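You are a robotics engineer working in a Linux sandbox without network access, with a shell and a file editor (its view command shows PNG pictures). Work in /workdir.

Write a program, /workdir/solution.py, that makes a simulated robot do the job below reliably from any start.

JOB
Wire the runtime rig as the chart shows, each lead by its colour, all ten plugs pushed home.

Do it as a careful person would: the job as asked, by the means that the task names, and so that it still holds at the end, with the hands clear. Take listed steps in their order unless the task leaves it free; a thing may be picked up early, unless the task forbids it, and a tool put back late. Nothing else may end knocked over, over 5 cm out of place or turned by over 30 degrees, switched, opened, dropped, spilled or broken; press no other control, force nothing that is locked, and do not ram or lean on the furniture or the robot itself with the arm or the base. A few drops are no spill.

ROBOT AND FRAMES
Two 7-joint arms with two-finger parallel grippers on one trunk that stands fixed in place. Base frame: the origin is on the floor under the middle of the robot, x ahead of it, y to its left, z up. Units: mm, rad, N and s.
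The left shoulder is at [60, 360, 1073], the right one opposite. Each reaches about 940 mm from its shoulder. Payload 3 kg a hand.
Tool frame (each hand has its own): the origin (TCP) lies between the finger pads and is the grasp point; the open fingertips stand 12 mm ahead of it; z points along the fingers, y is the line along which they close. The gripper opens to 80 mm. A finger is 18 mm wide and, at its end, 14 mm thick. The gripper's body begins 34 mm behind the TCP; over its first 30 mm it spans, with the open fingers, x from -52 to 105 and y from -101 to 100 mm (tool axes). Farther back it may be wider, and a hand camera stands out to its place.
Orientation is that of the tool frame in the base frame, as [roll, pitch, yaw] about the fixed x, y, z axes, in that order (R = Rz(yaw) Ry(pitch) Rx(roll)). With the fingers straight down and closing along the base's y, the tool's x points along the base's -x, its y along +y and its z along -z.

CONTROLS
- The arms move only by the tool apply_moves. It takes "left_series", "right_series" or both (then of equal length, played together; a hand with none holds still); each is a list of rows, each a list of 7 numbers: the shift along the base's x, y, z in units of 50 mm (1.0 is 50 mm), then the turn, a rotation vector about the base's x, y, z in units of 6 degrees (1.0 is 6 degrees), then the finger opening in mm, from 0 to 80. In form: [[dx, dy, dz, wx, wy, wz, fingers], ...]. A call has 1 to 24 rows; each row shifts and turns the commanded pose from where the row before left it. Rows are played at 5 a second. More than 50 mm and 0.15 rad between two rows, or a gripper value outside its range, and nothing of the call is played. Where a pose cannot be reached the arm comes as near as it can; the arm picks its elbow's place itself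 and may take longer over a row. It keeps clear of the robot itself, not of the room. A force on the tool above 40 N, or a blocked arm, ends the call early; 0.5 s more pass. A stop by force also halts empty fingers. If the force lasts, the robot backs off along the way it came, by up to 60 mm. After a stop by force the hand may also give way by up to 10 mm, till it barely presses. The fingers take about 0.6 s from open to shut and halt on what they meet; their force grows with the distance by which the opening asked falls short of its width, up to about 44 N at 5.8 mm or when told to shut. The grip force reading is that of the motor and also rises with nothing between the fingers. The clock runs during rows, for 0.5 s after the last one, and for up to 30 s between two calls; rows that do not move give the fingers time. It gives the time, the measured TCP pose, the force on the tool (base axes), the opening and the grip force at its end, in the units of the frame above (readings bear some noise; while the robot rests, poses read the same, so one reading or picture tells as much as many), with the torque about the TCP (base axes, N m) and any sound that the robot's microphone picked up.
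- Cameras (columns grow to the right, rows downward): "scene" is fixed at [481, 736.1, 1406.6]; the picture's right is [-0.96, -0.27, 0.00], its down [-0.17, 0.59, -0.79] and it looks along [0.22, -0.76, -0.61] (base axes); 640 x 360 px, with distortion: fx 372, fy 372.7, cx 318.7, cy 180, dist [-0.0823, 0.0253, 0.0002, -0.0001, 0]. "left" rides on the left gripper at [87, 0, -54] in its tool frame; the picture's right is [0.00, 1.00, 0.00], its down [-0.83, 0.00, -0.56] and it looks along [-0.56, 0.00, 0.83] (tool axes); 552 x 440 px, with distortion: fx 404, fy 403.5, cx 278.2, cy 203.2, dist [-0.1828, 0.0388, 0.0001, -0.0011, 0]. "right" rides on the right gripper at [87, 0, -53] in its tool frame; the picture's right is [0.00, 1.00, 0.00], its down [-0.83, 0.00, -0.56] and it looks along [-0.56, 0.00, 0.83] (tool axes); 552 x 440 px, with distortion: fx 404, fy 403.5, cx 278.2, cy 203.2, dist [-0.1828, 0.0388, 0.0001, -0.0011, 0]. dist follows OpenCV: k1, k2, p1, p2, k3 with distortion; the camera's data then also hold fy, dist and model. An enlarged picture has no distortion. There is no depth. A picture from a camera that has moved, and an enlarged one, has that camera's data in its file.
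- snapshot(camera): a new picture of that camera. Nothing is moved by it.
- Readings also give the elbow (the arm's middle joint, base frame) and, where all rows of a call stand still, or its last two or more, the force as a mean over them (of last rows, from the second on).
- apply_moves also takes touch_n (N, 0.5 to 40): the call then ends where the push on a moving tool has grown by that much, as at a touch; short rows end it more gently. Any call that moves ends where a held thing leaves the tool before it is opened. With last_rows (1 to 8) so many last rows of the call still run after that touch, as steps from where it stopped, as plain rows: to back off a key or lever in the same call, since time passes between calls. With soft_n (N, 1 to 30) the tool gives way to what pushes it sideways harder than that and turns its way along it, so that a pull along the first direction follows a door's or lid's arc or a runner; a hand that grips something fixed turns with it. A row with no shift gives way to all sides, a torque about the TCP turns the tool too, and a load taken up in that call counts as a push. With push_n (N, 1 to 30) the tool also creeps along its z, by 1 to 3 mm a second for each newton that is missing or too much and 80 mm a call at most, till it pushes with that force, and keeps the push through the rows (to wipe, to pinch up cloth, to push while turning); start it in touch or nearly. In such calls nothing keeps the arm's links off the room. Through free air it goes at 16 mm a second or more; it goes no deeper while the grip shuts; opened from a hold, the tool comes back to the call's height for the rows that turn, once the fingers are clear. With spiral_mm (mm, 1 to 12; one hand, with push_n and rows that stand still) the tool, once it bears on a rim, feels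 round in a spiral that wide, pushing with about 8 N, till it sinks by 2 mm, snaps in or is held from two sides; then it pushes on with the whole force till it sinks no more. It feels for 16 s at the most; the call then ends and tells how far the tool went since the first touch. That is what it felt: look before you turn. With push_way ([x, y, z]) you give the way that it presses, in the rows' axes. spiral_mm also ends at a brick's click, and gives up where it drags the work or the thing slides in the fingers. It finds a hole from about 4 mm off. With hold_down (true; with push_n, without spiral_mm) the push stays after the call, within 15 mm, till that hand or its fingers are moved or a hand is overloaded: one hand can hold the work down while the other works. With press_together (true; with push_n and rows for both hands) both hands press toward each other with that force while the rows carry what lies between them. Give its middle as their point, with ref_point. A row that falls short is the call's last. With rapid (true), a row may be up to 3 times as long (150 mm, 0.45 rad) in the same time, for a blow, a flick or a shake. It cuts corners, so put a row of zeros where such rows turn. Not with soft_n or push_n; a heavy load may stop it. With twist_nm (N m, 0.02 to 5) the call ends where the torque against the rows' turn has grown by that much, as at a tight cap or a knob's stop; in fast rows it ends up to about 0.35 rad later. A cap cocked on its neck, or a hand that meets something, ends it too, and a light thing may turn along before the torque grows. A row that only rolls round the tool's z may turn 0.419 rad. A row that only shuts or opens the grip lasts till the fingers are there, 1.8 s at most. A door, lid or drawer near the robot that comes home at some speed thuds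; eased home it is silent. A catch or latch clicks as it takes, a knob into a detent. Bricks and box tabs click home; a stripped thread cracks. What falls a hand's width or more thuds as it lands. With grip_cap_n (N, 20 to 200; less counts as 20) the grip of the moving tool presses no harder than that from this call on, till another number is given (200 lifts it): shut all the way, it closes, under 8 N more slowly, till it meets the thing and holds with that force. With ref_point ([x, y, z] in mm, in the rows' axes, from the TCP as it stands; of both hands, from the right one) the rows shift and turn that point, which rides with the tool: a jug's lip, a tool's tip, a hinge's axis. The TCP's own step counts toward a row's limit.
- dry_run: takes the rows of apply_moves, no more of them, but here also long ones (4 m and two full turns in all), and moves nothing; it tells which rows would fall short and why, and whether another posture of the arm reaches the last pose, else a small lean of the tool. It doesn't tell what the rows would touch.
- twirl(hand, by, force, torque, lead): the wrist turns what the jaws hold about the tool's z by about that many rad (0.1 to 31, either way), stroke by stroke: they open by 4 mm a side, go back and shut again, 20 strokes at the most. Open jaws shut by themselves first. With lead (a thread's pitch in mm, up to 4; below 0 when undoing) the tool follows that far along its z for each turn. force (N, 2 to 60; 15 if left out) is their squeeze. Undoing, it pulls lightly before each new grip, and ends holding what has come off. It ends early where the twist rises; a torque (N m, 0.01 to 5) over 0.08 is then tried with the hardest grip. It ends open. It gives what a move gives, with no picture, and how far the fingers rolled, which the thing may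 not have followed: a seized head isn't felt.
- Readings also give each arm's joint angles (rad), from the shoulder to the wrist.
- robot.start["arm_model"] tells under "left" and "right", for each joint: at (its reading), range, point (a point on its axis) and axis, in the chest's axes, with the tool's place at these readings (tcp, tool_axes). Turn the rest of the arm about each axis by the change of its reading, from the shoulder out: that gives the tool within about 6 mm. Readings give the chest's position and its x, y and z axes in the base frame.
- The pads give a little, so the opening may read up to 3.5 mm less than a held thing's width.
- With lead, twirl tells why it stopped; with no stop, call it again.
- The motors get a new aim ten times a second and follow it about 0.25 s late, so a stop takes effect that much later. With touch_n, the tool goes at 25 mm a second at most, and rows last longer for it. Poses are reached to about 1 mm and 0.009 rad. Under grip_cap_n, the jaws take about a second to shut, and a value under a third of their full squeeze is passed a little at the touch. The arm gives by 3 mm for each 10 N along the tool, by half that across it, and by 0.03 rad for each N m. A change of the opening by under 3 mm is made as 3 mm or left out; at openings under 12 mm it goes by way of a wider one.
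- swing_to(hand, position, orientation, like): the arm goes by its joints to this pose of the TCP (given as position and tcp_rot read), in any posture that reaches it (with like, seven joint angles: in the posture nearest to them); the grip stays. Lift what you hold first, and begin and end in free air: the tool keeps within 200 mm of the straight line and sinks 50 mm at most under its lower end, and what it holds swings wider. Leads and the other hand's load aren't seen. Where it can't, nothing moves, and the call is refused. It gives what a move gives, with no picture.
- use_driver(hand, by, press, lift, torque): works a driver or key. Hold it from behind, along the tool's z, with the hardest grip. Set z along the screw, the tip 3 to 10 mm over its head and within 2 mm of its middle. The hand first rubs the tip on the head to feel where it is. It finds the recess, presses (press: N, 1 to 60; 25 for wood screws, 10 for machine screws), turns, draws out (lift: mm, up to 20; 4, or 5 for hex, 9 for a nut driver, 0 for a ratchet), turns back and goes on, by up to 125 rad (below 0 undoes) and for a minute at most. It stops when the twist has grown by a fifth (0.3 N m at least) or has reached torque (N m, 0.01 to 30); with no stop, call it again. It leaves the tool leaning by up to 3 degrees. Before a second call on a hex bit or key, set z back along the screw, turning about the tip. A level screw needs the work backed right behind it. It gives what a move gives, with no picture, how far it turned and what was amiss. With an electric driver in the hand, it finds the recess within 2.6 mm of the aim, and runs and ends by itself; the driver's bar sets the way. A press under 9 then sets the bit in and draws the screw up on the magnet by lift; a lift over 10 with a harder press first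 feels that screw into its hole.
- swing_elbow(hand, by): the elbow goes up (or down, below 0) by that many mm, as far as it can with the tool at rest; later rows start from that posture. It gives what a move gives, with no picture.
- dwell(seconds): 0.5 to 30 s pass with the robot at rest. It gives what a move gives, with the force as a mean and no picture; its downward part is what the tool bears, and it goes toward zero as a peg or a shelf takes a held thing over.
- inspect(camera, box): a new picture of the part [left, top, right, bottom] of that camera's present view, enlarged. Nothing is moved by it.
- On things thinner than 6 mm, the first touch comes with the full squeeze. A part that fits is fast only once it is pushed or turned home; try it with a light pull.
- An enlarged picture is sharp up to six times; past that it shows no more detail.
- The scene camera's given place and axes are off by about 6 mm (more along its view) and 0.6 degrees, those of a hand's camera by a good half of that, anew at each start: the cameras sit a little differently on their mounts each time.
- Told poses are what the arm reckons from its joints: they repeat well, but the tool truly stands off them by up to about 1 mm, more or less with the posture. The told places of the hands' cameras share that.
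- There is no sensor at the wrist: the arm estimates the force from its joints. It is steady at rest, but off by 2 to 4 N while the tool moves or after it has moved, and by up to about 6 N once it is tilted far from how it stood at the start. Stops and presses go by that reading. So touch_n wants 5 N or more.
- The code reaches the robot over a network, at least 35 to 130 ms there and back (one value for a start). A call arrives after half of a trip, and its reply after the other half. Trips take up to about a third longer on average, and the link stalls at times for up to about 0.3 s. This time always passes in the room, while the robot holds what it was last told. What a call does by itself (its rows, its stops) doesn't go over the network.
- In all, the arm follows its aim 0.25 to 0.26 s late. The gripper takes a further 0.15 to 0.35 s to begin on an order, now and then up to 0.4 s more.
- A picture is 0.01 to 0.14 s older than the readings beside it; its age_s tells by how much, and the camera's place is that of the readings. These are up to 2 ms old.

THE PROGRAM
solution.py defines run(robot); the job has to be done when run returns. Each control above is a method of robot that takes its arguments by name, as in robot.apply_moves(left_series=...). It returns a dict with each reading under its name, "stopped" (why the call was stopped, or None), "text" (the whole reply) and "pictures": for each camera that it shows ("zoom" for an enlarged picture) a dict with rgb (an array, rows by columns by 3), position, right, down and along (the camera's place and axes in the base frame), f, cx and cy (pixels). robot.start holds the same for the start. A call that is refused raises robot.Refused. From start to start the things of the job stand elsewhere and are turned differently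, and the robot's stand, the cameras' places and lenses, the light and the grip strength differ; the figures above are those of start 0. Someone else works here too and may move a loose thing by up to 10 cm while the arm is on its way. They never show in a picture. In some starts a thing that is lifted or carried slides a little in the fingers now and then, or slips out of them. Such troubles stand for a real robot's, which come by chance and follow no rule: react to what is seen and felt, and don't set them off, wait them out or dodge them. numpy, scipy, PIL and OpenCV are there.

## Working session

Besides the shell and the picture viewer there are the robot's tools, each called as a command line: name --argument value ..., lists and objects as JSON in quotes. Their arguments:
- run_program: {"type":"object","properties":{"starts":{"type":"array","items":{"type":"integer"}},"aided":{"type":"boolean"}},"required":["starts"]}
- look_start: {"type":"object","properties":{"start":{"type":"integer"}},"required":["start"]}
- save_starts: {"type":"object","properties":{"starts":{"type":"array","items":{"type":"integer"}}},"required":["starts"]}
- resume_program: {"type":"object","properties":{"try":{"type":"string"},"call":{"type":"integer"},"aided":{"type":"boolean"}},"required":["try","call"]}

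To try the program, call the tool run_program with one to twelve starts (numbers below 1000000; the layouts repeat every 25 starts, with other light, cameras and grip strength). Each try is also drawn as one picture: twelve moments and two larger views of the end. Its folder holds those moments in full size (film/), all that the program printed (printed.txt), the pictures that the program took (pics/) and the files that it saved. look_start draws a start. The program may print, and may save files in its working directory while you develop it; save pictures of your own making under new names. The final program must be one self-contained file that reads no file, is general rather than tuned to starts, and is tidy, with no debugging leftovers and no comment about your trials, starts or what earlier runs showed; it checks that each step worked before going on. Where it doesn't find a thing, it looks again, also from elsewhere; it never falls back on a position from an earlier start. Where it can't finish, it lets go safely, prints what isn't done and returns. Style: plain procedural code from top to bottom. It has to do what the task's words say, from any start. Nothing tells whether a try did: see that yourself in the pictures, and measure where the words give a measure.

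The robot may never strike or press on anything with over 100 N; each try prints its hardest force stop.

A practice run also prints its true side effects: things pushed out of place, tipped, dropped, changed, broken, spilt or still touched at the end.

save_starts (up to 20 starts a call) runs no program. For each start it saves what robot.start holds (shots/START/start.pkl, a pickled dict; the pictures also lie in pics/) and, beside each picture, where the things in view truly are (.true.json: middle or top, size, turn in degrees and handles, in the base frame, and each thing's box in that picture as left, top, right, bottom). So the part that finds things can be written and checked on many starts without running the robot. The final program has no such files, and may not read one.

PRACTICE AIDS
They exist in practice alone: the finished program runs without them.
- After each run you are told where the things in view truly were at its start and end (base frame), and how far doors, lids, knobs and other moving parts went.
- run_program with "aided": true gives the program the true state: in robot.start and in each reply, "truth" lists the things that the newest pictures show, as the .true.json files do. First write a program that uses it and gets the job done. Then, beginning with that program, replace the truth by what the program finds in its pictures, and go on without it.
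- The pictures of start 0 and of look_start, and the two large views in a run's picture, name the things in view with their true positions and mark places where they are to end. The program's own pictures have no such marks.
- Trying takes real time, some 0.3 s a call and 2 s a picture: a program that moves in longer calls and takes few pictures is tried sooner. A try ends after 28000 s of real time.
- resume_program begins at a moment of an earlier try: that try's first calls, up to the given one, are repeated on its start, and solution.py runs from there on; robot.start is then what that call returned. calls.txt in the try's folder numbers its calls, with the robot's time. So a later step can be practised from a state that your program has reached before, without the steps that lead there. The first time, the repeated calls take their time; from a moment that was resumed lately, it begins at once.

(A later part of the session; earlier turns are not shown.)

```bash
cd /workdir && cat src/h_main*
```

```text
# ---------------------------------------------------------------- the job

def nearest_socket(cell, plug):
    return min(open_sockets(cell, plug["colour"]), key=lambda socket: abs(socket_place(cell, socket)[1] - plug["pose"][1]))


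def pairings(cell, colour, plugs):
    """Which plug goes to which socket, with a cost for how much that disturbs the lead's other end if done first."""
    sockets = open_sockets(cell, colour)
    if len(plugs) == 1:
        return [(0.0, plugs[0], nearest_socket(cell, plugs[0]))]
    ahead = sum(heading(plug["pose"][2]) for plug in plugs) + 0.5 * heading(rig_yaw(cell))
    across = np.array([-ahead[1], ahead[0]]) / np.linalg.norm(ahead)
    left, right = sorted(plugs, key=lambda plug: -plug["pose"][:2] @ across)
    spreads = ((socket_place(cell, sockets[0])[:2] - right["pose"][:2]) @ across,
               (left["pose"][:2] - socket_place(cell, sockets[1])[:2]) @ across)
    costs = [max(spread - 80, 3 * (80 - spread)) for spread in spreads]
    first, second = [(left, sockets[0]), (right, sockets[1])][::1 if costs[0] < costs[1] else -1]
    return [(0.0, *first), (min(1 + abs(costs[0] - costs[1]) / 30, 12), *second)]


def note_miss(cell, grip):
    log("MISS")  #D
    cell["misses"].append(dict(grip, place=grasp_pose(grip["pose"], grip)[0][:2]))


def plan_move(cell, plug, socket):
    """The cheapest grip that brings a plug to a better place, or None."""
    shift = plan_shift(cell, plug, free_spots(cell, plug, socket))
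    drag = plan_drag(cell, plug) if shift is None or shift["cost"] > 5 else None
    return min(filter(None, (shift, drag)), key=lambda grip: grip["cost"], default=None)


def drag_plug(cell, plug, grip):
    """Tug or rake a plug along the bench."""
    hand = grip["hand"]
    log("DRAG", plug["colour"], show([plug]), show(grip))  #D
    if close_on(cell, dict(plug, pose=grip["pose"]), grip) and holds(cell, grip):
        pos, rot = cell["aim"][hand]
        glide(cell, hand, pos + grip["pull"] + UP * (0.5 + 0.2 * grip["opening"]), rot, 0, stride=5, touch_n=8)
        log("dragged", tool_pose(cell, hand)[0] - pos, bool(cell["now"]["stopped"]))  #D
        keep("dragged", view=look(cell, hand))  #D
    let_go(cell, hand)
    note_miss(cell, grip)


def shift_plug(cell, plug, grip):
    """Carry a plug to a free spot."""
    log("SHIFT", plug["colour"], show([plug]), show(grip))  #D
    hand, plug = grip["hand"], look_closely(cell, plug, grip)
    closer = plug and plan_shift(cell, plug, grip["spots"], [hand])
    log("replan", show(closer))  #D
    if not closer or not take(cell, plug, closer, closer["aim"][0][2] + HOVER):
        note_miss(cell, closer or grip)
        return
    pos, rot = closer["aim"]
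    if not travel(cell, hand, pos + UP * HOVER, rot, held_points(closer)):
        note_miss(cell, closer)
    lay_down(cell, closer)


def plug_in(cell, plug, socket, grip):
    """Take a plug and push it home."""
    hand, colour, plug = grip["hand"], plug["colour"], look_closely(cell, plug, grip)
    closer = plug and plan_grip(cell, plug, socket, [hand])
    log("replan", show(closer))  #D
    if not closer or not take(cell, plug, closer, CARRY_Z):
        note_miss(cell, closer or grip)
        return
    raised = cell["aim"][hand]
    outcome = insert(cell, colour, socket, closer)
    if outcome == "snagged":
        travel(cell, hand, *raised, held_points(closer))
    if outcome in (None, "snagged"):
        lay_down(cell, closer, 20 if outcome else 0)
        note_miss(cell, closer)
        return
    let_go(cell, hand)
    log("left", cell["now"][hand + "_force"])  #D
    cell["plugged"][socket] = colour
    if outcome == "stuck":
        cell["stuck"].add(socket)
        press_home(cell, socket, hand)
    log("PLUGGED", colour, socket, cell["now"]["time"])  #D


def move_plug(cell, plug, grip):
    if "pull" in grip:
        drag_plug(cell, plug, grip)
    else:
        shift_plug(cell, plug, grip)


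def clear_lanes(cell, colour):
    """Move other leads' plugs away from where this lead will hang over them."""
    sockets = open_sockets(cell, colour)
    y = np.mean([socket_place(cell, socket)[1] for socket in sockets])
    for _ in range(3):
        views = panorama(cell, y, 40)
        if not views:
            return
        bench = bench_map(cell, *views)
        keep("lanes", view=views[0], more=views[1:], colour=colour, cell=cell)  #D
        others = [other for other in WIRING if other != colour and open_sockets(cell, other) and bench[other].sum() > 200]
        plugs = [plug for other in others for plug in find_plugs(bench, other)[:2]
                 if plug["likeness"] > CLEAR_LIKENESS and in_lane(cell, plug["pose"], sockets)]
        plug = min(plugs, key=lambda found: misses_at(cell, found["pose"], 16), default=None)
        grip = plug and plan_move(cell, plug, nearest_socket(cell, plug))
        if grip is None:
            return
        move_plug(cell, plug, grip)


def work_on(cell, colour):
    """Do the next thing that a lead needs: plug one end in, or first lay it out for that. Tells whether there was any."""
    checkpoint(cell)  #D
    plugs = seek(cell, colour)
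    least, choice = np.inf, None
    for cost, plug, socket in pairings(cell, colour, plugs) if plugs else ():
        grip = plan_grip(cell, plug, socket) if cost < least else None
        log("plan", colour, socket, round(cost, 1), show([plug]), show(grip))  #D
        if grip and cost + grip["cost"] < least:
            least, choice = cost + grip["cost"], (plug, socket, grip)
        grip = plan_move(cell, plug, socket) if cost + SHIFT_COST < least else None
        if grip and cost + SHIFT_COST + grip["cost"] < least:
            least, choice = cost + SHIFT_COST + grip["cost"], (plug, None, grip)
    if choice is None:
        return False
    plug, socket, grip = choice
    cell["last_seen"][colour] = np.mean([other["pose"][1] for other in plugs if other is not plug] or [plug["pose"][1]])
    if socket is None:
        move_plug(cell, plug, grip)
    else:
        plug_in(cell, plug, socket, grip)
    return True


def run(robot):
    cell = new_cell(robot)
    cell = restore(cell)  #D
    if not cell["boxes"] and not survey(cell):
        print("Nothing is wired: the instruments were not found.")
        return
    steady_boxes(cell)
    for _ in range(3):
        for colour in ("red", "black", "yellow", "white", "green"):
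            if open_sockets(cell, colour):
                checkpoint(cell)  #D
                clear_lanes(cell, colour)
            for _ in range(10):
                if not open_sockets(cell, colour) or not work_on(cell, colour):
                    break
        checkpoint(cell)  #D
        unsure = [name for name in reversed(BOXES) if not review(cell, name)]
        if not unsure and len(cell["plugged"]) == 2 * len(WIRING):
            break
    for hand in HANDS:
        park(cell, hand)
    for colour in WIRING:
        for name, label in open_sockets(cell, colour):
            print(f"Not done: the {colour} lead is not plugged into {label} on the {name}.")
    for name in unsure:
        print(f"Not sure: a plug on the {name} did not look fully home.")
```

```bash
cd /workdir && cat src/a_kin* src/b_arm* src/b_cam*
```

```text
# ---------------------------------------------------------------- geometry and arm postures

def turn(axis, angle):
    x, y, z = axis
    k = np.array([[0, -z, y], [z, 0, -x], [-y, x, 0]])
    return np.eye(3) + np.sin(angle) * k + (1 - np.cos(angle)) * k @ k


def heading(yaw):
    return np.array([np.cos(yaw), np.sin(yaw), 0.0])


def wrap(angle):
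    return (angle + np.pi) % (2 * np.pi) - np.pi


def grip_axes(yaw, tilt=TILT, roll=0.0):
    """Tool axes with the fingers leaning forward by tilt and the camera on the far side."""
    return turn(UP, yaw) @ turn([1, 0, 0], roll) @ turn([0, 1, 0], -tilt) @ np.diag([1.0, -1.0, -1.0])


def arm_chain(cell, hand, q):
    """Tool position and axes, and the joints' points and axes, at the joint angles q."""
    model = cell["arms"][hand]
    rot, shift = np.eye(3), cell["chest"].copy()
    points, axes = np.zeros((7, 3)), np.zeros((7, 3))
    for i in range(7):
        points[i] = rot @ model["point"][i] + shift
        axes[i] = rot @ model["axis"][i]
        rot = rot @ turn(model["axis"][i], q[i] - model["at"][i])
        shift = points[i] - rot @ model["point"][i]
    return rot @ model["tcp"] + shift, rot @ model["tool_axes"].T, points, axes


def wall_gaps(cell, points, axes):
    """For both ends of the elbow and for the wrist: the joint that it lies at, its middle and its gap to the wall."""
    balls = [(3, points[3] + end * ELBOW_LENGTH / 2 * axes[3], ELBOW_RADIUS) for end in (-1, 1)]
    balls += [(joint, points[joint], WRIST_RADIUS) for joint in (5, 6)]
    return [(joint, middle, middle[1] - radius - cell["wall"]) for joint, middle, radius in balls]


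def arm_state(cell, hand, q, pos, rot):
    """By how much a posture misses a tool pose, the tool's Jacobian, and the joints' points and axes."""
    at, axes_now, points, axes = arm_chain(cell, hand, q)
    miss = np.r_[(pos - at) / 300, Rotation.from_matrix(rot @ axes_now.T).as_rotvec()]
    return miss, np.vstack([np.cross(axes, at - points).T / 300, axes.T]), points, axes


def dexterity(cell, hand, q):
    """How far a posture is from a singular one."""
    return np.linalg.svd(arm_state(cell, hand, q, np.zeros(3), np.eye(3))[1], compute_uv=False)[-1]


def sound_posture(cell, hand, q, pos, rot):
    """Whether a posture reaches a pose and keeps off the joint limits and the wall."""
    low, high = cell["arms"][hand]["range"].T
    miss, _, points, axes = arm_state(cell, hand, q, pos, rot)
    return np.abs(miss).max() < 0.01 and np.minimum(q - low, high - q).min() > 0.1 \
        and min(gap for _, _, gap in wall_gaps(cell, points, axes)) > 0


def posture(cell, hand, pos, rot):
    """Joint angles for a tool pose that keep off the joint limits and the wall, or None."""
    low, high = cell["arms"][hand]["range"].T
    easy, pull = (LOW_POSTURE, 0.02) if pos[2] < 920 else (HIGH_POSTURE, np.array([0.5, 0.02, 0.5, 0.02, 0.02, 0.02, 0.02]))
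    q = easy.copy()
    for _ in range(60):
        miss, jacobian, points, axes = arm_state(cell, hand, q, pos, rot)
        under, over = np.exp(np.minimum((low - q) / 0.15, 1)), np.exp(np.minimum((q - high) / 0.15, 1))
        slope = pull * (q - easy) + 2 * (over - under)
        curve = np.diag(pull + 0.03 + 2 * (under + over) / 0.15)
        for joint, middle, gap in wall_gaps(cell, points, axes):
            lever = np.zeros(7)
            lever[:joint] = np.cross(axes[:joint], middle - points[:joint])[:, 1] / 15
            weight = 0.3 * np.exp(min(-gap / 15, 1))
            slope -= weight * lever
            curve += weight * np.outer(lever, lever)
        step = np.linalg.solve(curve + 1e4 * jacobian.T @ jacobian, 1e4 * jacobian.T @ miss - slope)
        q += step * min(1.0, 0.25 / max(np.abs(step).max(), 1e-9))
        if np.abs(step).max() < 5e-3:
            break
    return q if sound_posture(cell, hand, q, pos, rot) else None


def can_follow(cell, hand, q, rot, *stops):
    """Whether the arm can go from a posture straight through these places.

    On straight lines it moves its joints as little as it can; near a singular posture that throws the elbow out.
    """
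    for start, end in zip(stops, stops[1:]):
        for pos in np.linspace(start, end, int(np.linalg.norm(end - start) / 12) + 2)[1:]:
            miss, jacobian = arm_state(cell, hand, q, pos, rot)[:2]
            q = q + np.linalg.pinv(jacobian) @ miss
            if dexterity(cell, hand, q) < LEAST_DEXTERITY or not sound_posture(cell, hand, q, pos, rot):
                return False
    return True


def reachable(cell, hand, rot, *stops):
    """Whether the arm can swing to the first of these places and go straight on through the others."""
    q = posture(cell, hand, stops[0], rot)
    refused = any(arm == hand and q is not None and np.abs(q - other).max() < 0.25 for arm, other in cell["refused"])
    return q is not None and not refused and can_follow(cell, hand, q, rot, *stops)


# ---------------------------------------------------------------- moving and looking

def tool_pose(cell, hand):
    now = cell["now"]
    return np.array(now[hand + "_position"]), Rotation.from_euler("xyz", now[hand + "_tcp_rot"]).as_matrix()


def joints(cell, hand):
    return np.array(cell["now"][hand + "_joint angles"])


def arrived(cell, hand, pos, rot):
    at, axes = tool_pose(cell, hand)
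    return np.linalg.norm(at - pos) < 4 and Rotation.from_matrix(rot @ axes.T).magnitude() < 0.04


def glide(cell, hand, pos, rot, opening, stride=25.0, rest=0, **options):
    """Move the tool along a straight line; tells whether it got there."""
    start, axes = cell["aim"][hand]
    shift, spin = pos - start, Rotation.from_matrix(rot @ axes.T).as_rotvec()
    count = int(np.clip(np.ceil(max(np.linalg.norm(shift) / stride, np.linalg.norm(spin) / 0.07)), 1, 24 - rest))
    rows = [[*(shift / count / 50), *(np.degrees(spin) / count / 6), opening]] * count
    rows += [[0] * 6 + [opening]] * rest
    cell["now"] = cell["robot"].apply_moves(**{hand + "_series": rows}, **options)
    cell["aim"][hand] = tool_pose(cell, hand) if cell["now"]["stopped"] else (pos, rot)
    return not cell["now"]["stopped"] and arrived(cell, hand, pos, rot)


def corners(origin, axes, xs, ys, zs):
    return origin + np.stack(np.meshgrid(xs, ys, zs), axis=-1).reshape(-1, 3) @ axes.T


def hand_points(opening):
    """Points that fill the fingers, the gripper's body and its camera, in the tool frame."""
    half = opening / 2
    parts = [((-20, 20), (-101, 101), (-60, -34)), ((-30, 30), (-101, 101), (-95, -62)),
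             ((-54, -30), (-18, 18), (-84, -47)), ((80, 104), (-14, 14), (-66, -54)), ((90, 113), (-14, 14), (-84, -68)),
             ((-40, 40), (-40, 40), (-200, -200))]
    for side in (-1, 1):
        parts += [((-9, 9), (side * half, side * (half + 14)), (-6, 12)),
                  ((-9, 9), (side * (half + 3), side * (half + 20)), (-13, -13)),
                  ((-10, 10), (side * (half + 8), side * (half + 27)), (-34, -20))]
    return np.vstack([corners(0, np.eye(3), *[np.linspace(a, b, int(abs(b - a) / 13) + 2) for a, b in part])
                      for part in parts])


def solids(cell):
    """The instruments and the plugs in their sockets, as (origin, axes, low corner, high corner)."""
    found = []
    for name, pose in cell["boxes"].items():
        width, depth, height = BOXES[name]["size"]
        found.append((face_frame(pose)[0], turn(UP, pose[2]), (0, -width / 2, 0), (depth, width / 2, height)))
    for name, label in cell["plugged"]:
        pose = cell["boxes"][name]
        found += [(socket_point(pose, name, label), turn(UP, pose[2]), (-length, -radius, -radius), (0, radius, radius))
                  for length, radius in ((BODY, 6), (BODY + BOOT + 10, 4))]
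    return found


def clearance(cell, points):
    """The least distance from these points to an instrument, a plug in its socket or the wall."""
    least = points[:, 1].min() - cell["wall"]
    for origin, axes, low, high in solids(cell):
        local = (points - origin) @ axes
        least = min(least, np.linalg.norm(local - np.clip(local, low, high), axis=1).min())
    if "sphere" in cell["boxes"]:
        pose = cell["boxes"]["sphere"]
        dome = face_frame(pose)[0] + heading(pose[2]) * BOXES["sphere"]["size"][1] / 2 + UP * BOXES["sphere"]["size"][2]
        least = min(least, np.linalg.norm(points - dome, axis=1).min() - DOME_RADIUS)
    return least


def swing_is_clear(cell, hand, q_from, q_to, shape):
    """Whether the hand and the arm keep off everything while the joints go from one posture to the other."""
    gaps = []
    for share in np.linspace(0, 1, 12):
        pos, rot, *chain = arm_chain(cell, hand, q_from + share * (q_to - q_from))
        points = pos + shape @ rot.T
        arm_gap = min(gap for _, _, gap in wall_gaps(cell, *chain))
        gaps.append(min(clearance(cell, points), points[:, 2].min() - TABLE_Z - 6, arm_gap + 16))
    return min(gaps) >= min(12, gaps[0] - 1, gaps[-1] - 1)


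def find_route(cell, hand, pos, rot, shape, ceiling):
    """The stops (posture, place, axes) on a clear way to a pose: straight, else over the top or round the front."""
    ends = tool_pose(cell, hand), (pos, rot)
    for height, setback in ((0, 0), (830, 0), (0, 40), (860, 0), (860, 40), (900, 0), (980, 0), (980, 60)):
        poses = [(np.array([x - setback, y, max(z, height)]), axes) for (x, y, z), axes in ends if z < height - 5 or setback]
        stops = [(posture(cell, hand, *pose), *pose) for pose in poses + [(pos, rot)]]
        postures = [joints(cell, hand)] + [stop[0] for stop in stops]
        if height <= ceiling and all(q is not None for q in postures) and all(
                swing_is_clear(cell, hand, a, b, shape) for a, b in zip(postures, postures[1:])):
            return stops
    return []


def pauses(cell, hand, q_from, q_to):
    """Stops that split a swing near the wall; in one piece, the elbow would stray where the arm is not dexterous."""
    stops = []
    for q in np.linspace(q_from, q_to, int(np.abs(q_to - q_from).max() / 0.35) + 2)[1:-1]:
        pos, rot, *chain = arm_chain(cell, hand, q)
        if wall_gaps(cell, *chain)[0][2] < 80 and 0.09 < dexterity(cell, hand, q) < 0.18:
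            stops.append((q, pos, rot))
    return stops


def swing(cell, hand, q, pos, rot):
    """Swing the arm by its joints to a pose, in the posture q; tells whether it got there."""
    try:
        cell["now"] = cell["robot"].swing_to(hand=hand, position=list(pos), like=list(q),
                                             orientation=list(Rotation.from_matrix(rot).as_euler("xyz")))
    except cell["robot"].Refused as refusal:
        log("travel refused", hand, pos, q, refusal)  #D
        cell["refused"].append((hand, q))
        return False
    cell["aim"][hand] = tool_pose(cell, hand) if cell["now"]["stopped"] else (pos, rot)
    return not cell["now"]["stopped"] and arrived(cell, hand, pos, rot)


def travel(cell, hand, pos, rot, load=()):
    """Bring the tool, and the load's points, through free air to a pose; back out where the arm is blocked."""
    shape = np.vstack([hand_points(cell["now"][hand + "_gripper_width"]), *load])
    route, there = find_route(cell, hand, pos, rot, shape, 860 if len(load) else np.inf), False
    route or log("travel: no route", hand, pos, joints(cell, hand))  #D
    for goal in route:
        for stop in pauses(cell, hand, joints(cell, hand), goal[0]) + [goal]:
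            start = joints(cell, hand), *tool_pose(cell, hand)
            there = swing(cell, hand, *stop)
            if cell["now"]["stopped"]:
                log("travel blocked", hand, stop[1], tool_pose(cell, hand)[0])  #D
                swing(cell, hand, *start)
                return False
        if not there:
            log("travel failed", hand, goal[1], tool_pose(cell, hand)[0])  #D
            break
    return there


def set_fingers(cell, hand, opening):
    glide(cell, hand, *cell["aim"][hand], opening, rest=2)
    return cell["now"][hand + "_gripper_width"]


def park(cell, hand):
    place = np.array([520, 400, 1010] if hand == "left" else [600, max(-400, cell["wall"] + 180), 1150])
    rot = grip_axes(0.3, 0.5) if hand == "left" else grip_axes(-0.3, 0.6)
    return np.linalg.norm(tool_pose(cell, hand)[0] - place) < 30 or travel(cell, hand, place, rot)


def make_room(cell, hand):
    """Park the other hand."""
    return park(cell, "right" if hand == "left" else "left")


def look(cell, hand, around=None):
    """A picture from a hand's camera; enlarged to the given points, if any."""
    if around is None:
        picture = cell["robot"].snapshot(camera=hand)["pictures"][hand]
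    else:
        pixels = project(around[0], around[1])
        box = np.clip(np.r_[pixels.min(axis=0), pixels.max(axis=0)], 0, np.tile(around[0]["rgb"].shape[1::-1], 2))
        picture = cell["robot"].inspect(camera=hand, box=box.astype(int).tolist())["pictures"]["zoom"]
    return dict(corrected(picture, cell["fix"][hand]), hand=hand, tool=tool_pose(cell, hand),
                opening=cell["now"][hand + "_gripper_width"])


def new_cell(robot):
    """All that the program knows of the robot and the rig."""
    arms = {hand: {key: np.array(value, float) for key, value in robot.start["arm_model"][hand].items()}
            for hand in HANDS}
    for model in arms.values():
        model["axis"] /= np.linalg.norm(model["axis"], axis=1)[:, None]
    cell = dict(robot=robot, now=robot.start, arms=arms, chest=np.array(robot.start["chest position"]),
                fix={hand: np.zeros(6) for hand in HANDS}, wall=-np.inf, boxes={}, plugged={}, stuck=set(),
                last_seen={}, misses=[], refused=[])
    cell["aim"] = {hand: tool_pose(cell, hand) for hand in HANDS}
    return cell


# ---------------------------------------------------------------- cameras

def corrected(picture, fix):
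    """The picture's camera, shifted and turned on its mount by fix (six numbers, in its own axes)."""
    axes = np.stack([picture["right"], picture["down"], picture["along"]], axis=1)
    return dict(picture, origin=picture["position"] + axes @ fix[:3],
                axes=axes @ Rotation.from_rotvec(fix[3:]).as_matrix())


def project(view, points):
    """Pixels of points in the base frame."""
    local = (np.asarray(points, float) - view["origin"]) @ view["axes"]
    depth = np.maximum(local[..., 2], 1.0)
    x, y = local[..., 0] / depth, local[..., 1] / depth
    if "dist" in view:
        k1, k2, p1, p2, k3 = view["dist"]
        r = np.minimum(x * x + y * y, 1.6)
        scale = 1 + r * (k1 + r * (k2 + r * k3))
        x, y = (x * scale + 2 * p1 * x * y + p2 * (r + 2 * x * x),
                y * scale + p1 * (r + 2 * y * y) + 2 * p2 * x * y)
    return np.stack([view["f"] * x + view["cx"], view.get("fy", view["f"]) * y + view["cy"]], axis=-1)


def shows(view, point):
    pixel = project(view, point)
    return bool((pixel > 0).all() and (pixel < view["rgb"].shape[1::-1]).all())


def sample(view, points):
    """The picture's colours at a grid of points, and which of them it shows."""
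    pixels = project(view, points).astype(np.float32)
    rows, columns = view["rgb"].shape[:2]
    seen = (pixels > 0).all(-1) & (pixels[..., 0] < columns - 1) & (pixels[..., 1] < rows - 1)
    colours = cv2.remap(view["rgb"], pixels[..., 0], pixels[..., 1], cv2.INTER_LINEAR,
                        borderMode=cv2.BORDER_REPLICATE)
    return colours.astype(np.float32), seen


def plane_grid(origin, across, down, columns, rows):
    return origin + np.asarray(columns)[None, :, None] * across + np.asarray(rows)[:, None, None] * down


def likeness(image, template):
    """Correlation of a colour template with the image at every offset, each less its mean colour."""
    rows, columns = template.shape[:2]
    template = template - template.mean(axis=(0, 1))
    product = sum(cv2.matchTemplate(*pair, cv2.TM_CCORR) for pair in zip(cv2.split(image), cv2.split(template)))
    sums, squares = [table[rows:, columns:] - table[:-rows, columns:] - table[rows:, :-columns] + table[:-rows, :-columns]
                     for table in cv2.integral2(image, sdepth=cv2.CV_64F)]
    variance = (squares - sums ** 2 / (rows * columns)).sum(axis=-1)
    return product / np.sqrt(np.maximum(variance, 1e-6) * (template ** 2).sum())


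def peak(scores):
    """Row and column of the highest score, to a fraction of a cell, and that score."""
    i, j = np.unravel_index(np.argmax(scores), scores.shape)
    place = [float(i), float(j)]
    for axis, (line, k) in enumerate(((scores[:, j], i), (scores[i], j))):
        if 0 < k < len(line) - 1:
            place[axis] += 0.5 * (line[k + 1] - line[k - 1]) / max(2 * line[k] - line[k - 1] - line[k + 1], 1e-9)
    return place[0], place[1], float(scores[i, j])
```

```bash
cd /workdir && cat src/c_box* src/e_survey*
```

```text
# ---------------------------------------------------------------- instruments and sockets
# An instrument's pose is (x, y, yaw): the middle of its face and the way into it.

def face_frame(pose):
    """The foot of the face's middle and the direction to the right along the face."""
    return np.array([pose[0], pose[1], TABLE_Z]), heading(pose[2] - np.pi / 2)


def socket_point(pose, name, label):
    foot, right = face_frame(pose)
    return foot + right * BOXES[name]["sockets"][label][0] + UP * (SOCKET_Z - TABLE_Z)


def face_template(name, columns, heights):
    """How the face looks from straight ahead, with lettering as plain bars."""
    box = BOXES[name]
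    u, v = np.meshgrid(columns, heights)
    paint, ink = np.array(box["paint"], np.float32), np.array(box["ink"], np.float32)
    soft = abs(columns[1] - columns[0])
    image = np.tile(paint, u.shape + (1,))

    def draw(inside, colour):
        image[:] += np.clip(inside / soft + 0.5, 0, 1)[..., None] * (np.array(colour, np.float32) - image)

    def bar(middle, width, low, high, colour):
        draw(np.minimum(width / 2 - abs(u - middle), np.minimum(v - low, high - v)), colour)

    lettering = 0.55 * paint + 0.45 * ink
    bar(0, box["title"], box["size"][2] - 17, box["size"][2] - 6, lettering)
    if box["display"]:
        bar(0, 87, 71.5, 88, (18, 30, 20))
    for place, kind, label_width in box["sockets"].values():
        bar(place, label_width, LABEL_HEIGHT, LABEL_HEIGHT + 10, lettering)
        for radius, colour in SOCKET_RINGS[kind]:
            draw(radius - np.hypot(u - place, v - (SOCKET_Z - TABLE_Z)), colour)
    return image


def unshaded(image):
    """An image's pattern without its lighting: each column less its mean and its slope."""
    image = np.log(cv2.GaussianBlur(image, (0, 0), 1.0) + 20)
    ramp = np.linspace(-1, 1, len(image), dtype=np.float32)[:, None, None]
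    return image - image.mean(axis=0) - ramp * (image * ramp).sum(axis=0) / (ramp ** 2).sum()


def fit_face(view, name, guesses, lowest):
    """The pose near the best of these guesses at which a face, from that height up, fits a picture, and how well."""
    width, _, height = BOXES[name]["size"]
    span, heights = np.arange(3 - width / 2, width / 2 - 2, 1.5), np.arange(height - 4, lowest, -1.5)
    template, units = unshaded(face_template(name, span, heights)), np.array([1, 1, 0.02])

    def unlikeness(trial):
        patch = sample(view, plane_grid(*face_frame(trial * units), UP, span, heights))[0]
        return -likeness(unshaded(patch), template)[0, 0]

    first = min((guess / units for guess in guesses), key=unlikeness)
    fit = minimize(unlikeness, first, method="Nelder-Mead",
                   options=dict(initial_simplex=first + 2 * np.eye(4, 3), xatol=0.1, fatol=1e-3))
    return fit.x * units, -fit.fun


def find_faces(view, names):
    """Search a picture for the instruments' faces; gives the poses of those that it shows."""
    heights = np.arange(106, 20, -2.0)
    columns = np.arange(-340, 340, 2.0)
    spans = {n: np.arange(-BOXES[n]["size"][0] / 2 + 3, BOXES[n]["size"][0] / 2 - 2, 2.0) for n in names}
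    rows = {n: heights < BOXES[n]["size"][2] - 3 for n in names}
    templates = {n: unshaded(face_template(n, spans[n], heights[rows[n]])) for n in names}
    best = {n: (0.0, None) for n in names}
    for yaw in np.radians(np.arange(-24, 25, 8)):
        for x in np.arange(560, 920, 3.0):
            foot, right = face_frame((x, view["origin"][1], yaw))
            strip, seen = sample(view, plane_grid(foot, right, UP, columns, heights))
            for n in names:
                width = len(spans[n])
                scores = likeness(unshaded(strip[rows[n]]), templates[n])[0]
                scores *= seen[-1, :1 - width] & seen[-1, width - 1:]
                k = int(np.argmax(scores))
                if scores[k] > best[n][0]:
                    middle = foot + right * (columns[k] - spans[n][0])
                    best[n] = (float(scores[k]), np.array([middle[0], middle[1], yaw]))

    faces = {n: fit_face(view, n, [pose], 20) for n, (score, pose) in best.items() if score > 0}
    log("faces", faces)  #D
    return {n: pose for n, (pose, score) in faces.items() if score > FACE_LIKENESS}


def find_socket(view, pose, name, label, reach):
    """A socket's middle, sought within reach of where the pose puts it, or None."""
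    place, kind, _ = BOXES[name]["sockets"][label]
    disc_shows = np.linalg.norm(np.subtract(SOCKET_RINGS[kind][0][1], BOXES[name]["paint"])) > 30
    step, half, rise = 0.25, 11.0 if disc_shows else 6.0, 5.0
    span, columns, rows = [np.arange(-half - more, half + more + step / 2, step) for more in (0, reach, rise)]
    template = cv2.GaussianBlur(face_template(name, place + span, SOCKET_Z - TABLE_Z - span), (0, 0), 1.5)
    right = face_frame(pose)[1]
    best, point = SOCKET_LIKENESS, None
    for depth in np.arange(-reach, reach + 0.1, 3.0):
        middle = socket_point(pose, name, label) + heading(pose[2]) * depth
        patch, seen = sample(view, plane_grid(middle, right, -UP, columns, rows))
        scores = likeness(cv2.GaussianBlur(patch, (0, 0), 1.0), template)
        row, column, score = peak(scores)
        i, j = int(row), int(column)
        if score > best and 0 < i < scores.shape[0] - 1 and 0 < j < scores.shape[1] - 1 \
                and seen[i:i + len(span), j:j + len(span)].all():
            ray = middle + right * (column * step - reach) - UP * (row * step - rise) - view["origin"]
            best, point = score, view["origin"] + ray * (SOCKET_Z - view["origin"][2]) / ray[2]
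    return point


def face_yaw(view, pose, name):
    """An instrument's yaw, from the direction in which its foot makes the sharpest line on the bench."""
    half = BOXES[name]["size"][0] / 2 - 8
    span, depths = np.arange(-half, half), np.arange(-14, 14, 0.25)
    yaws, sharpness = pose[2] + np.radians(np.arange(-6, 6.1, 0.25)), []
    for yaw in yaws:
        foot, right = face_frame((pose[0], pose[1], yaw))
        strip, seen = sample(view, plane_grid(foot, right, heading(yaw), span, depths))
        steps = np.diff(np.log(strip + 5), axis=0)[:, seen.all(axis=0)]
        sharpness.append((steps.mean(axis=1) ** 2).sum() if steps.shape[1] > 40 else 0.0)
    index = int(np.argmax(sharpness))
    return yaws[index] if 0 < index < len(yaws) - 1 else pose[2]


def sight_sockets(cell, view, name, reach):
    """The open sockets of an instrument that a picture shows: {label: point}."""
    pose = cell["boxes"][name]
    points = {label: find_socket(view, pose, name, label, reach) for label in BOXES[name]["sockets"]
              if (name, label) not in cell["plugged"] and shows(view, socket_point(pose, name, label))}
    return {label: point for label, point in points.items() if point is not None}


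def follow_box(cell, view, name):
    """Bring an instrument's pose up to date, as pushes make it slide; gives the sockets seen."""
    points = sight_sockets(cell, view, name, 18)
    if points:
        pose = cell["boxes"][name]
        pose = np.r_[pose[:2], face_yaw(view, pose, name)]
        shift = np.median([point - socket_point(pose, name, label) for label, point in points.items()], axis=0)
        cell["boxes"][name] = pose + shift * [1, 1, 0]
    return points


def follow_lettering(cell, view, name):
    """Bring an instrument's pose up to date by its lettering, for when plugs hide its sockets."""
    pose = cell["boxes"][name]
    guesses = [pose + heading(pose[2]) * depth + (0, 0, turned)
               for depth in np.arange(-10, BOX_SLIDE) for turned in np.linspace(-0.15, 0.15, 7)]
    pose, score = fit_face(view, name, guesses, LABEL_HEIGHT - 5)
    log("lettering", name, pose * [1, 1, 57.3], round(score, 2), true_box(name))  #D
    cell["boxes"].update({name: pose} if score > LETTERING_LIKENESS else find_faces(view, [name]))


def calibrate(cell, sightings):
    """Fit the instruments' poses and the cameras' mounts to sightings of sockets; gives the misfits."""
    first = np.concatenate([cell["boxes"][name] for name in BOXES] + [np.zeros(6) for _ in HANDS])
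    spread = np.array([15, 15, 0.03] * len(BOXES) + [4, 4, 7, 0.008, 0.008, 0.008] * len(HANDS))

    def unpack(values):
        poses, fixes = np.split(values, [3 * len(BOXES)])
        return dict(zip(BOXES, poses.reshape(-1, 3))), dict(zip(HANDS, fixes.reshape(-1, 6)))

    def misfit(steps):
        poses, fixes = unpack(first + steps * spread)
        return np.concatenate([project(corrected(s["view"], fixes[s["view"]["hand"]]),
                                       socket_point(poses[s["name"]], s["name"], s["label"])) - s["pixel"]
                               for s in sightings] + [0.7 * steps])

    fit = least_squares(misfit, np.zeros(len(first)), loss="soft_l1", f_scale=1.5)
    cell["boxes"], cell["fix"] = unpack(first + fit.x * spread)
    return np.abs(fit.fun[:2 * len(sightings)]).reshape(-1, 2).max(axis=1)


# ---------------------------------------------------------------- survey

def overview(cell, hand, y, nearer=0.0, tilt=TILT):
    """Bring a hand's camera high over the bench at y and take a picture."""
    face = min(cell["boxes"].values(), key=lambda pose: abs(pose[1] - y))
    camera = np.array([face[0] - 185 + nearer, max(y, cell["wall"] + 230), 1050])
    for ahead, yaw in ((0, 0.1 if hand == "left" else -0.1), (0, -0.3), (35, -0.1), (35, -0.3), (70, -0.1), (70, -0.3)):
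        rot = grip_axes(yaw, tilt)
        pos = camera + (ahead, 0, 0) - rot @ CAMERA_MOUNT
        if reachable(cell, hand, rot, pos) and make_room(cell, hand) and travel(cell, hand, pos, rot):
            return look(cell, hand)
    return None


def panorama(cell, y, nearer):
    """Pictures of the bench at y: one toward the instruments, and one of what the fingers hide in that."""
    views = [overview(cell, nearer_hand(y), y, nearer, tilt) for tilt in (TILT, TILT - 0.35)]
    return [view for view in views if view is not None]


def survey(cell):
    """Find the four instruments, and from their sockets how the hands' cameras really sit."""
    views = []
    for hand, names in HANDS.items():
        side = 1 if hand == "left" else -1
        axes = turn([0, 1, 0], -0.25) @ np.diag([-1.0, 1.0, -1.0])
        for x, y in ((500, 190), (560, 270), (560, 130), (460, 300), (620, 200)):
            missing = [name for name in names if name not in cell["boxes"]]
            if missing and glide(cell, hand, np.array([x, side * y - 25.0, 1030]), axes, 80, stride=40):
                views.append(look(cell, hand))
                cell["boxes"].update(find_faces(views[-1], missing))
    if len(cell["boxes"]) < len(BOXES):
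        return False
    cell["wall"] = np.mean([pose[1] for pose in cell["boxes"].values()]) - WALL_FROM_RIG
    for hand in ("right", "left"):
        views += [overview(cell, hand, cell["boxes"][name][1], nearer=25) for name in HANDS[hand]]
    views = [view for view in views if view is not None]
    for reach in (18, 6):
        sightings = [dict(view=view, name=name, label=label, pixel=project(view, point)) for view in views
                     for name in BOXES for label, point in sight_sockets(cell, view, name, reach).items()]
        if len(sightings) < 12:
            return False
        misfit = calibrate(cell, sightings)
        views = [corrected(view, cell["fix"][view["hand"]]) for view in views]
    log("calibrated", len(sightings), round(misfit.max(), 2), {n: p * [1, 1, 57.3] for n, p in cell["boxes"].items()})  #D
    for view in views[-4:]:
        bench = bench_map(cell, view)
        for colour in WIRING:
            if colour not in cell["last_seen"] and bench[colour].sum() > 1500:
                plugs = [plug for plug in find_plugs(bench, colour) if plug["likeness"] > CLEAR_LIKENESS]
                if len(plugs) == 2:
                    cell["last_seen"][colour] = np.mean([plug["pose"][1] for plug in plugs])
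    return np.median(misfit) < 1.5


def open_sockets(cell, colour):
    return [socket for socket in WIRING[colour] if socket not in cell["plugged"]]


def socket_place(cell, socket):
    return socket_point(cell["boxes"][socket[0]], *socket)


def nearer_hand(y):
    return "left" if y > 0 else "right"


def check_box(cell, view, name):
    """See that an instrument stands where it did, and search the picture for it if it does not."""
    middle = face_frame(cell["boxes"][name])[0] + UP * 75
    unplugged = any((name, label) not in cell["plugged"] for label in BOXES[name]["sockets"])
    if unplugged and not follow_box(cell, view, name) and shows(view, middle):
        log("BOX SEARCH", name, true_box(name))  #D
        cell["boxes"].update(find_faces(view, [name]))
        follow_box(cell, view, name)


def rig_yaw(cell):
    return float(np.median([pose[2] for pose in cell["boxes"].values()]))


def back_up(cell, name):
    """Ease an instrument back with two fingertips until the riser behind it holds it."""
    pose, yaw = cell["boxes"][name], rig_yaw(cell)
    hand, way, rot, opening = nearer_hand(pose[1]), heading(yaw), grip_axes(yaw), 60.0
    touch = face_frame(pose)[0] + UP * 62 - way * (15 + (opening / 2 + 14) * abs(np.tan(pose[2] - yaw)))
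    if not make_room(cell, hand):
        return
    set_fingers(cell, hand, opening)
    if not travel(cell, hand, touch - way * 25, rot) or not glide(cell, hand, touch - way * 2, rot, opening, stride=6):
        return
    idle, force, slide = np.array(cell["now"][hand + "_force"]), 0.0, 0.0
    while force < 25 and slide < BOX_SLIDE and not cell["now"]["stopped"]:
        glide(cell, hand, cell["aim"][hand][0] + way * 1.6, rot, opening)
        force = (idle - cell["now"][hand + "_force"]) @ way
        slide = (tool_pose(cell, hand)[0] - face_frame(pose)[0]) @ way + 15
        log(f"   back {slide:.1f} F {force:.1f}")  #D
    glide(cell, hand, cell["aim"][hand][0] - way * 30, rot, opening, stride=10)
    cell["boxes"][name] = np.r_[pose[:2] + way[:2] * max(slide, 0), yaw if slide > -2 else pose[2]]
    view = overview(cell, hand, pose[1], nearer=25)
    if view is not None:
        check_box(cell, view, name)
    log("BACKED", name, cell["boxes"][name] * [1, 1, 57.3], true_box(name))  #D


def steady_boxes(cell):
    """Back up the light instruments that stand out of line, as they would slide and turn under a plug."""
    def depth(name):
        return cell["boxes"][name][:2] @ heading(rig_yaw(cell))[:2]

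    for name in sorted(("driver", "sphere", "logger"), key=depth):
        if depth(name) < max(map(depth, BOXES)) - 4:
            back_up(cell, name)


def misses_at(cell, place, reach):
    """How often a grasp within reach of this place has failed."""
    return sum(np.linalg.norm(miss["place"] - place[:2]) < reach for miss in cell["misses"])


def seek(cell, colour):
    """Look for a lead's loose plugs: where they were seen last, then along the whole bench."""
    wanted = len(open_sockets(cell, colour))
    first = cell["last_seen"].get(colour, np.mean([socket_place(cell, socket)[1] for socket in WIRING[colour]]))
    right_end, left_end = cell["boxes"]["logger"][1] - 60, cell["boxes"]["supply"][1] + 90
    stands = ((0, 10), (90, 60), (-90, 60), (0, -40), (0, 110), (250, 0), (-250, 0), (420, 0), (-420, 0))
    plugs = []
    for count, (shift, nearer) in enumerate(stands):
        y = float(np.clip(first + shift, right_end, left_end))
        views = panorama(cell, y, nearer)
        if not views:
            continue
        for name, _ in open_sockets(cell, colour):
            check_box(cell, views[0], name)
        found = [dict(plug, likeness=plug["likeness"] - 0.04 * misses_at(cell, plug["pose"], 16))
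                 for plug in find_plugs(bench_map(cell, *views), colour, wanted)]
        plugs = distinct(plugs + found)[:wanted]
        keep("seek", view=views[0], more=views[1:], colour=colour, cell=cell)  #D
        log("seek", colour, round(y), show(found), "true", true_plugs(colour))  #D
        clear = sum(plug["likeness"] > CLEAR_LIKENESS for plug in plugs)
        if clear == wanted or (clear and count >= 2) or (plugs and count >= 4):
            break
    return plugs
```

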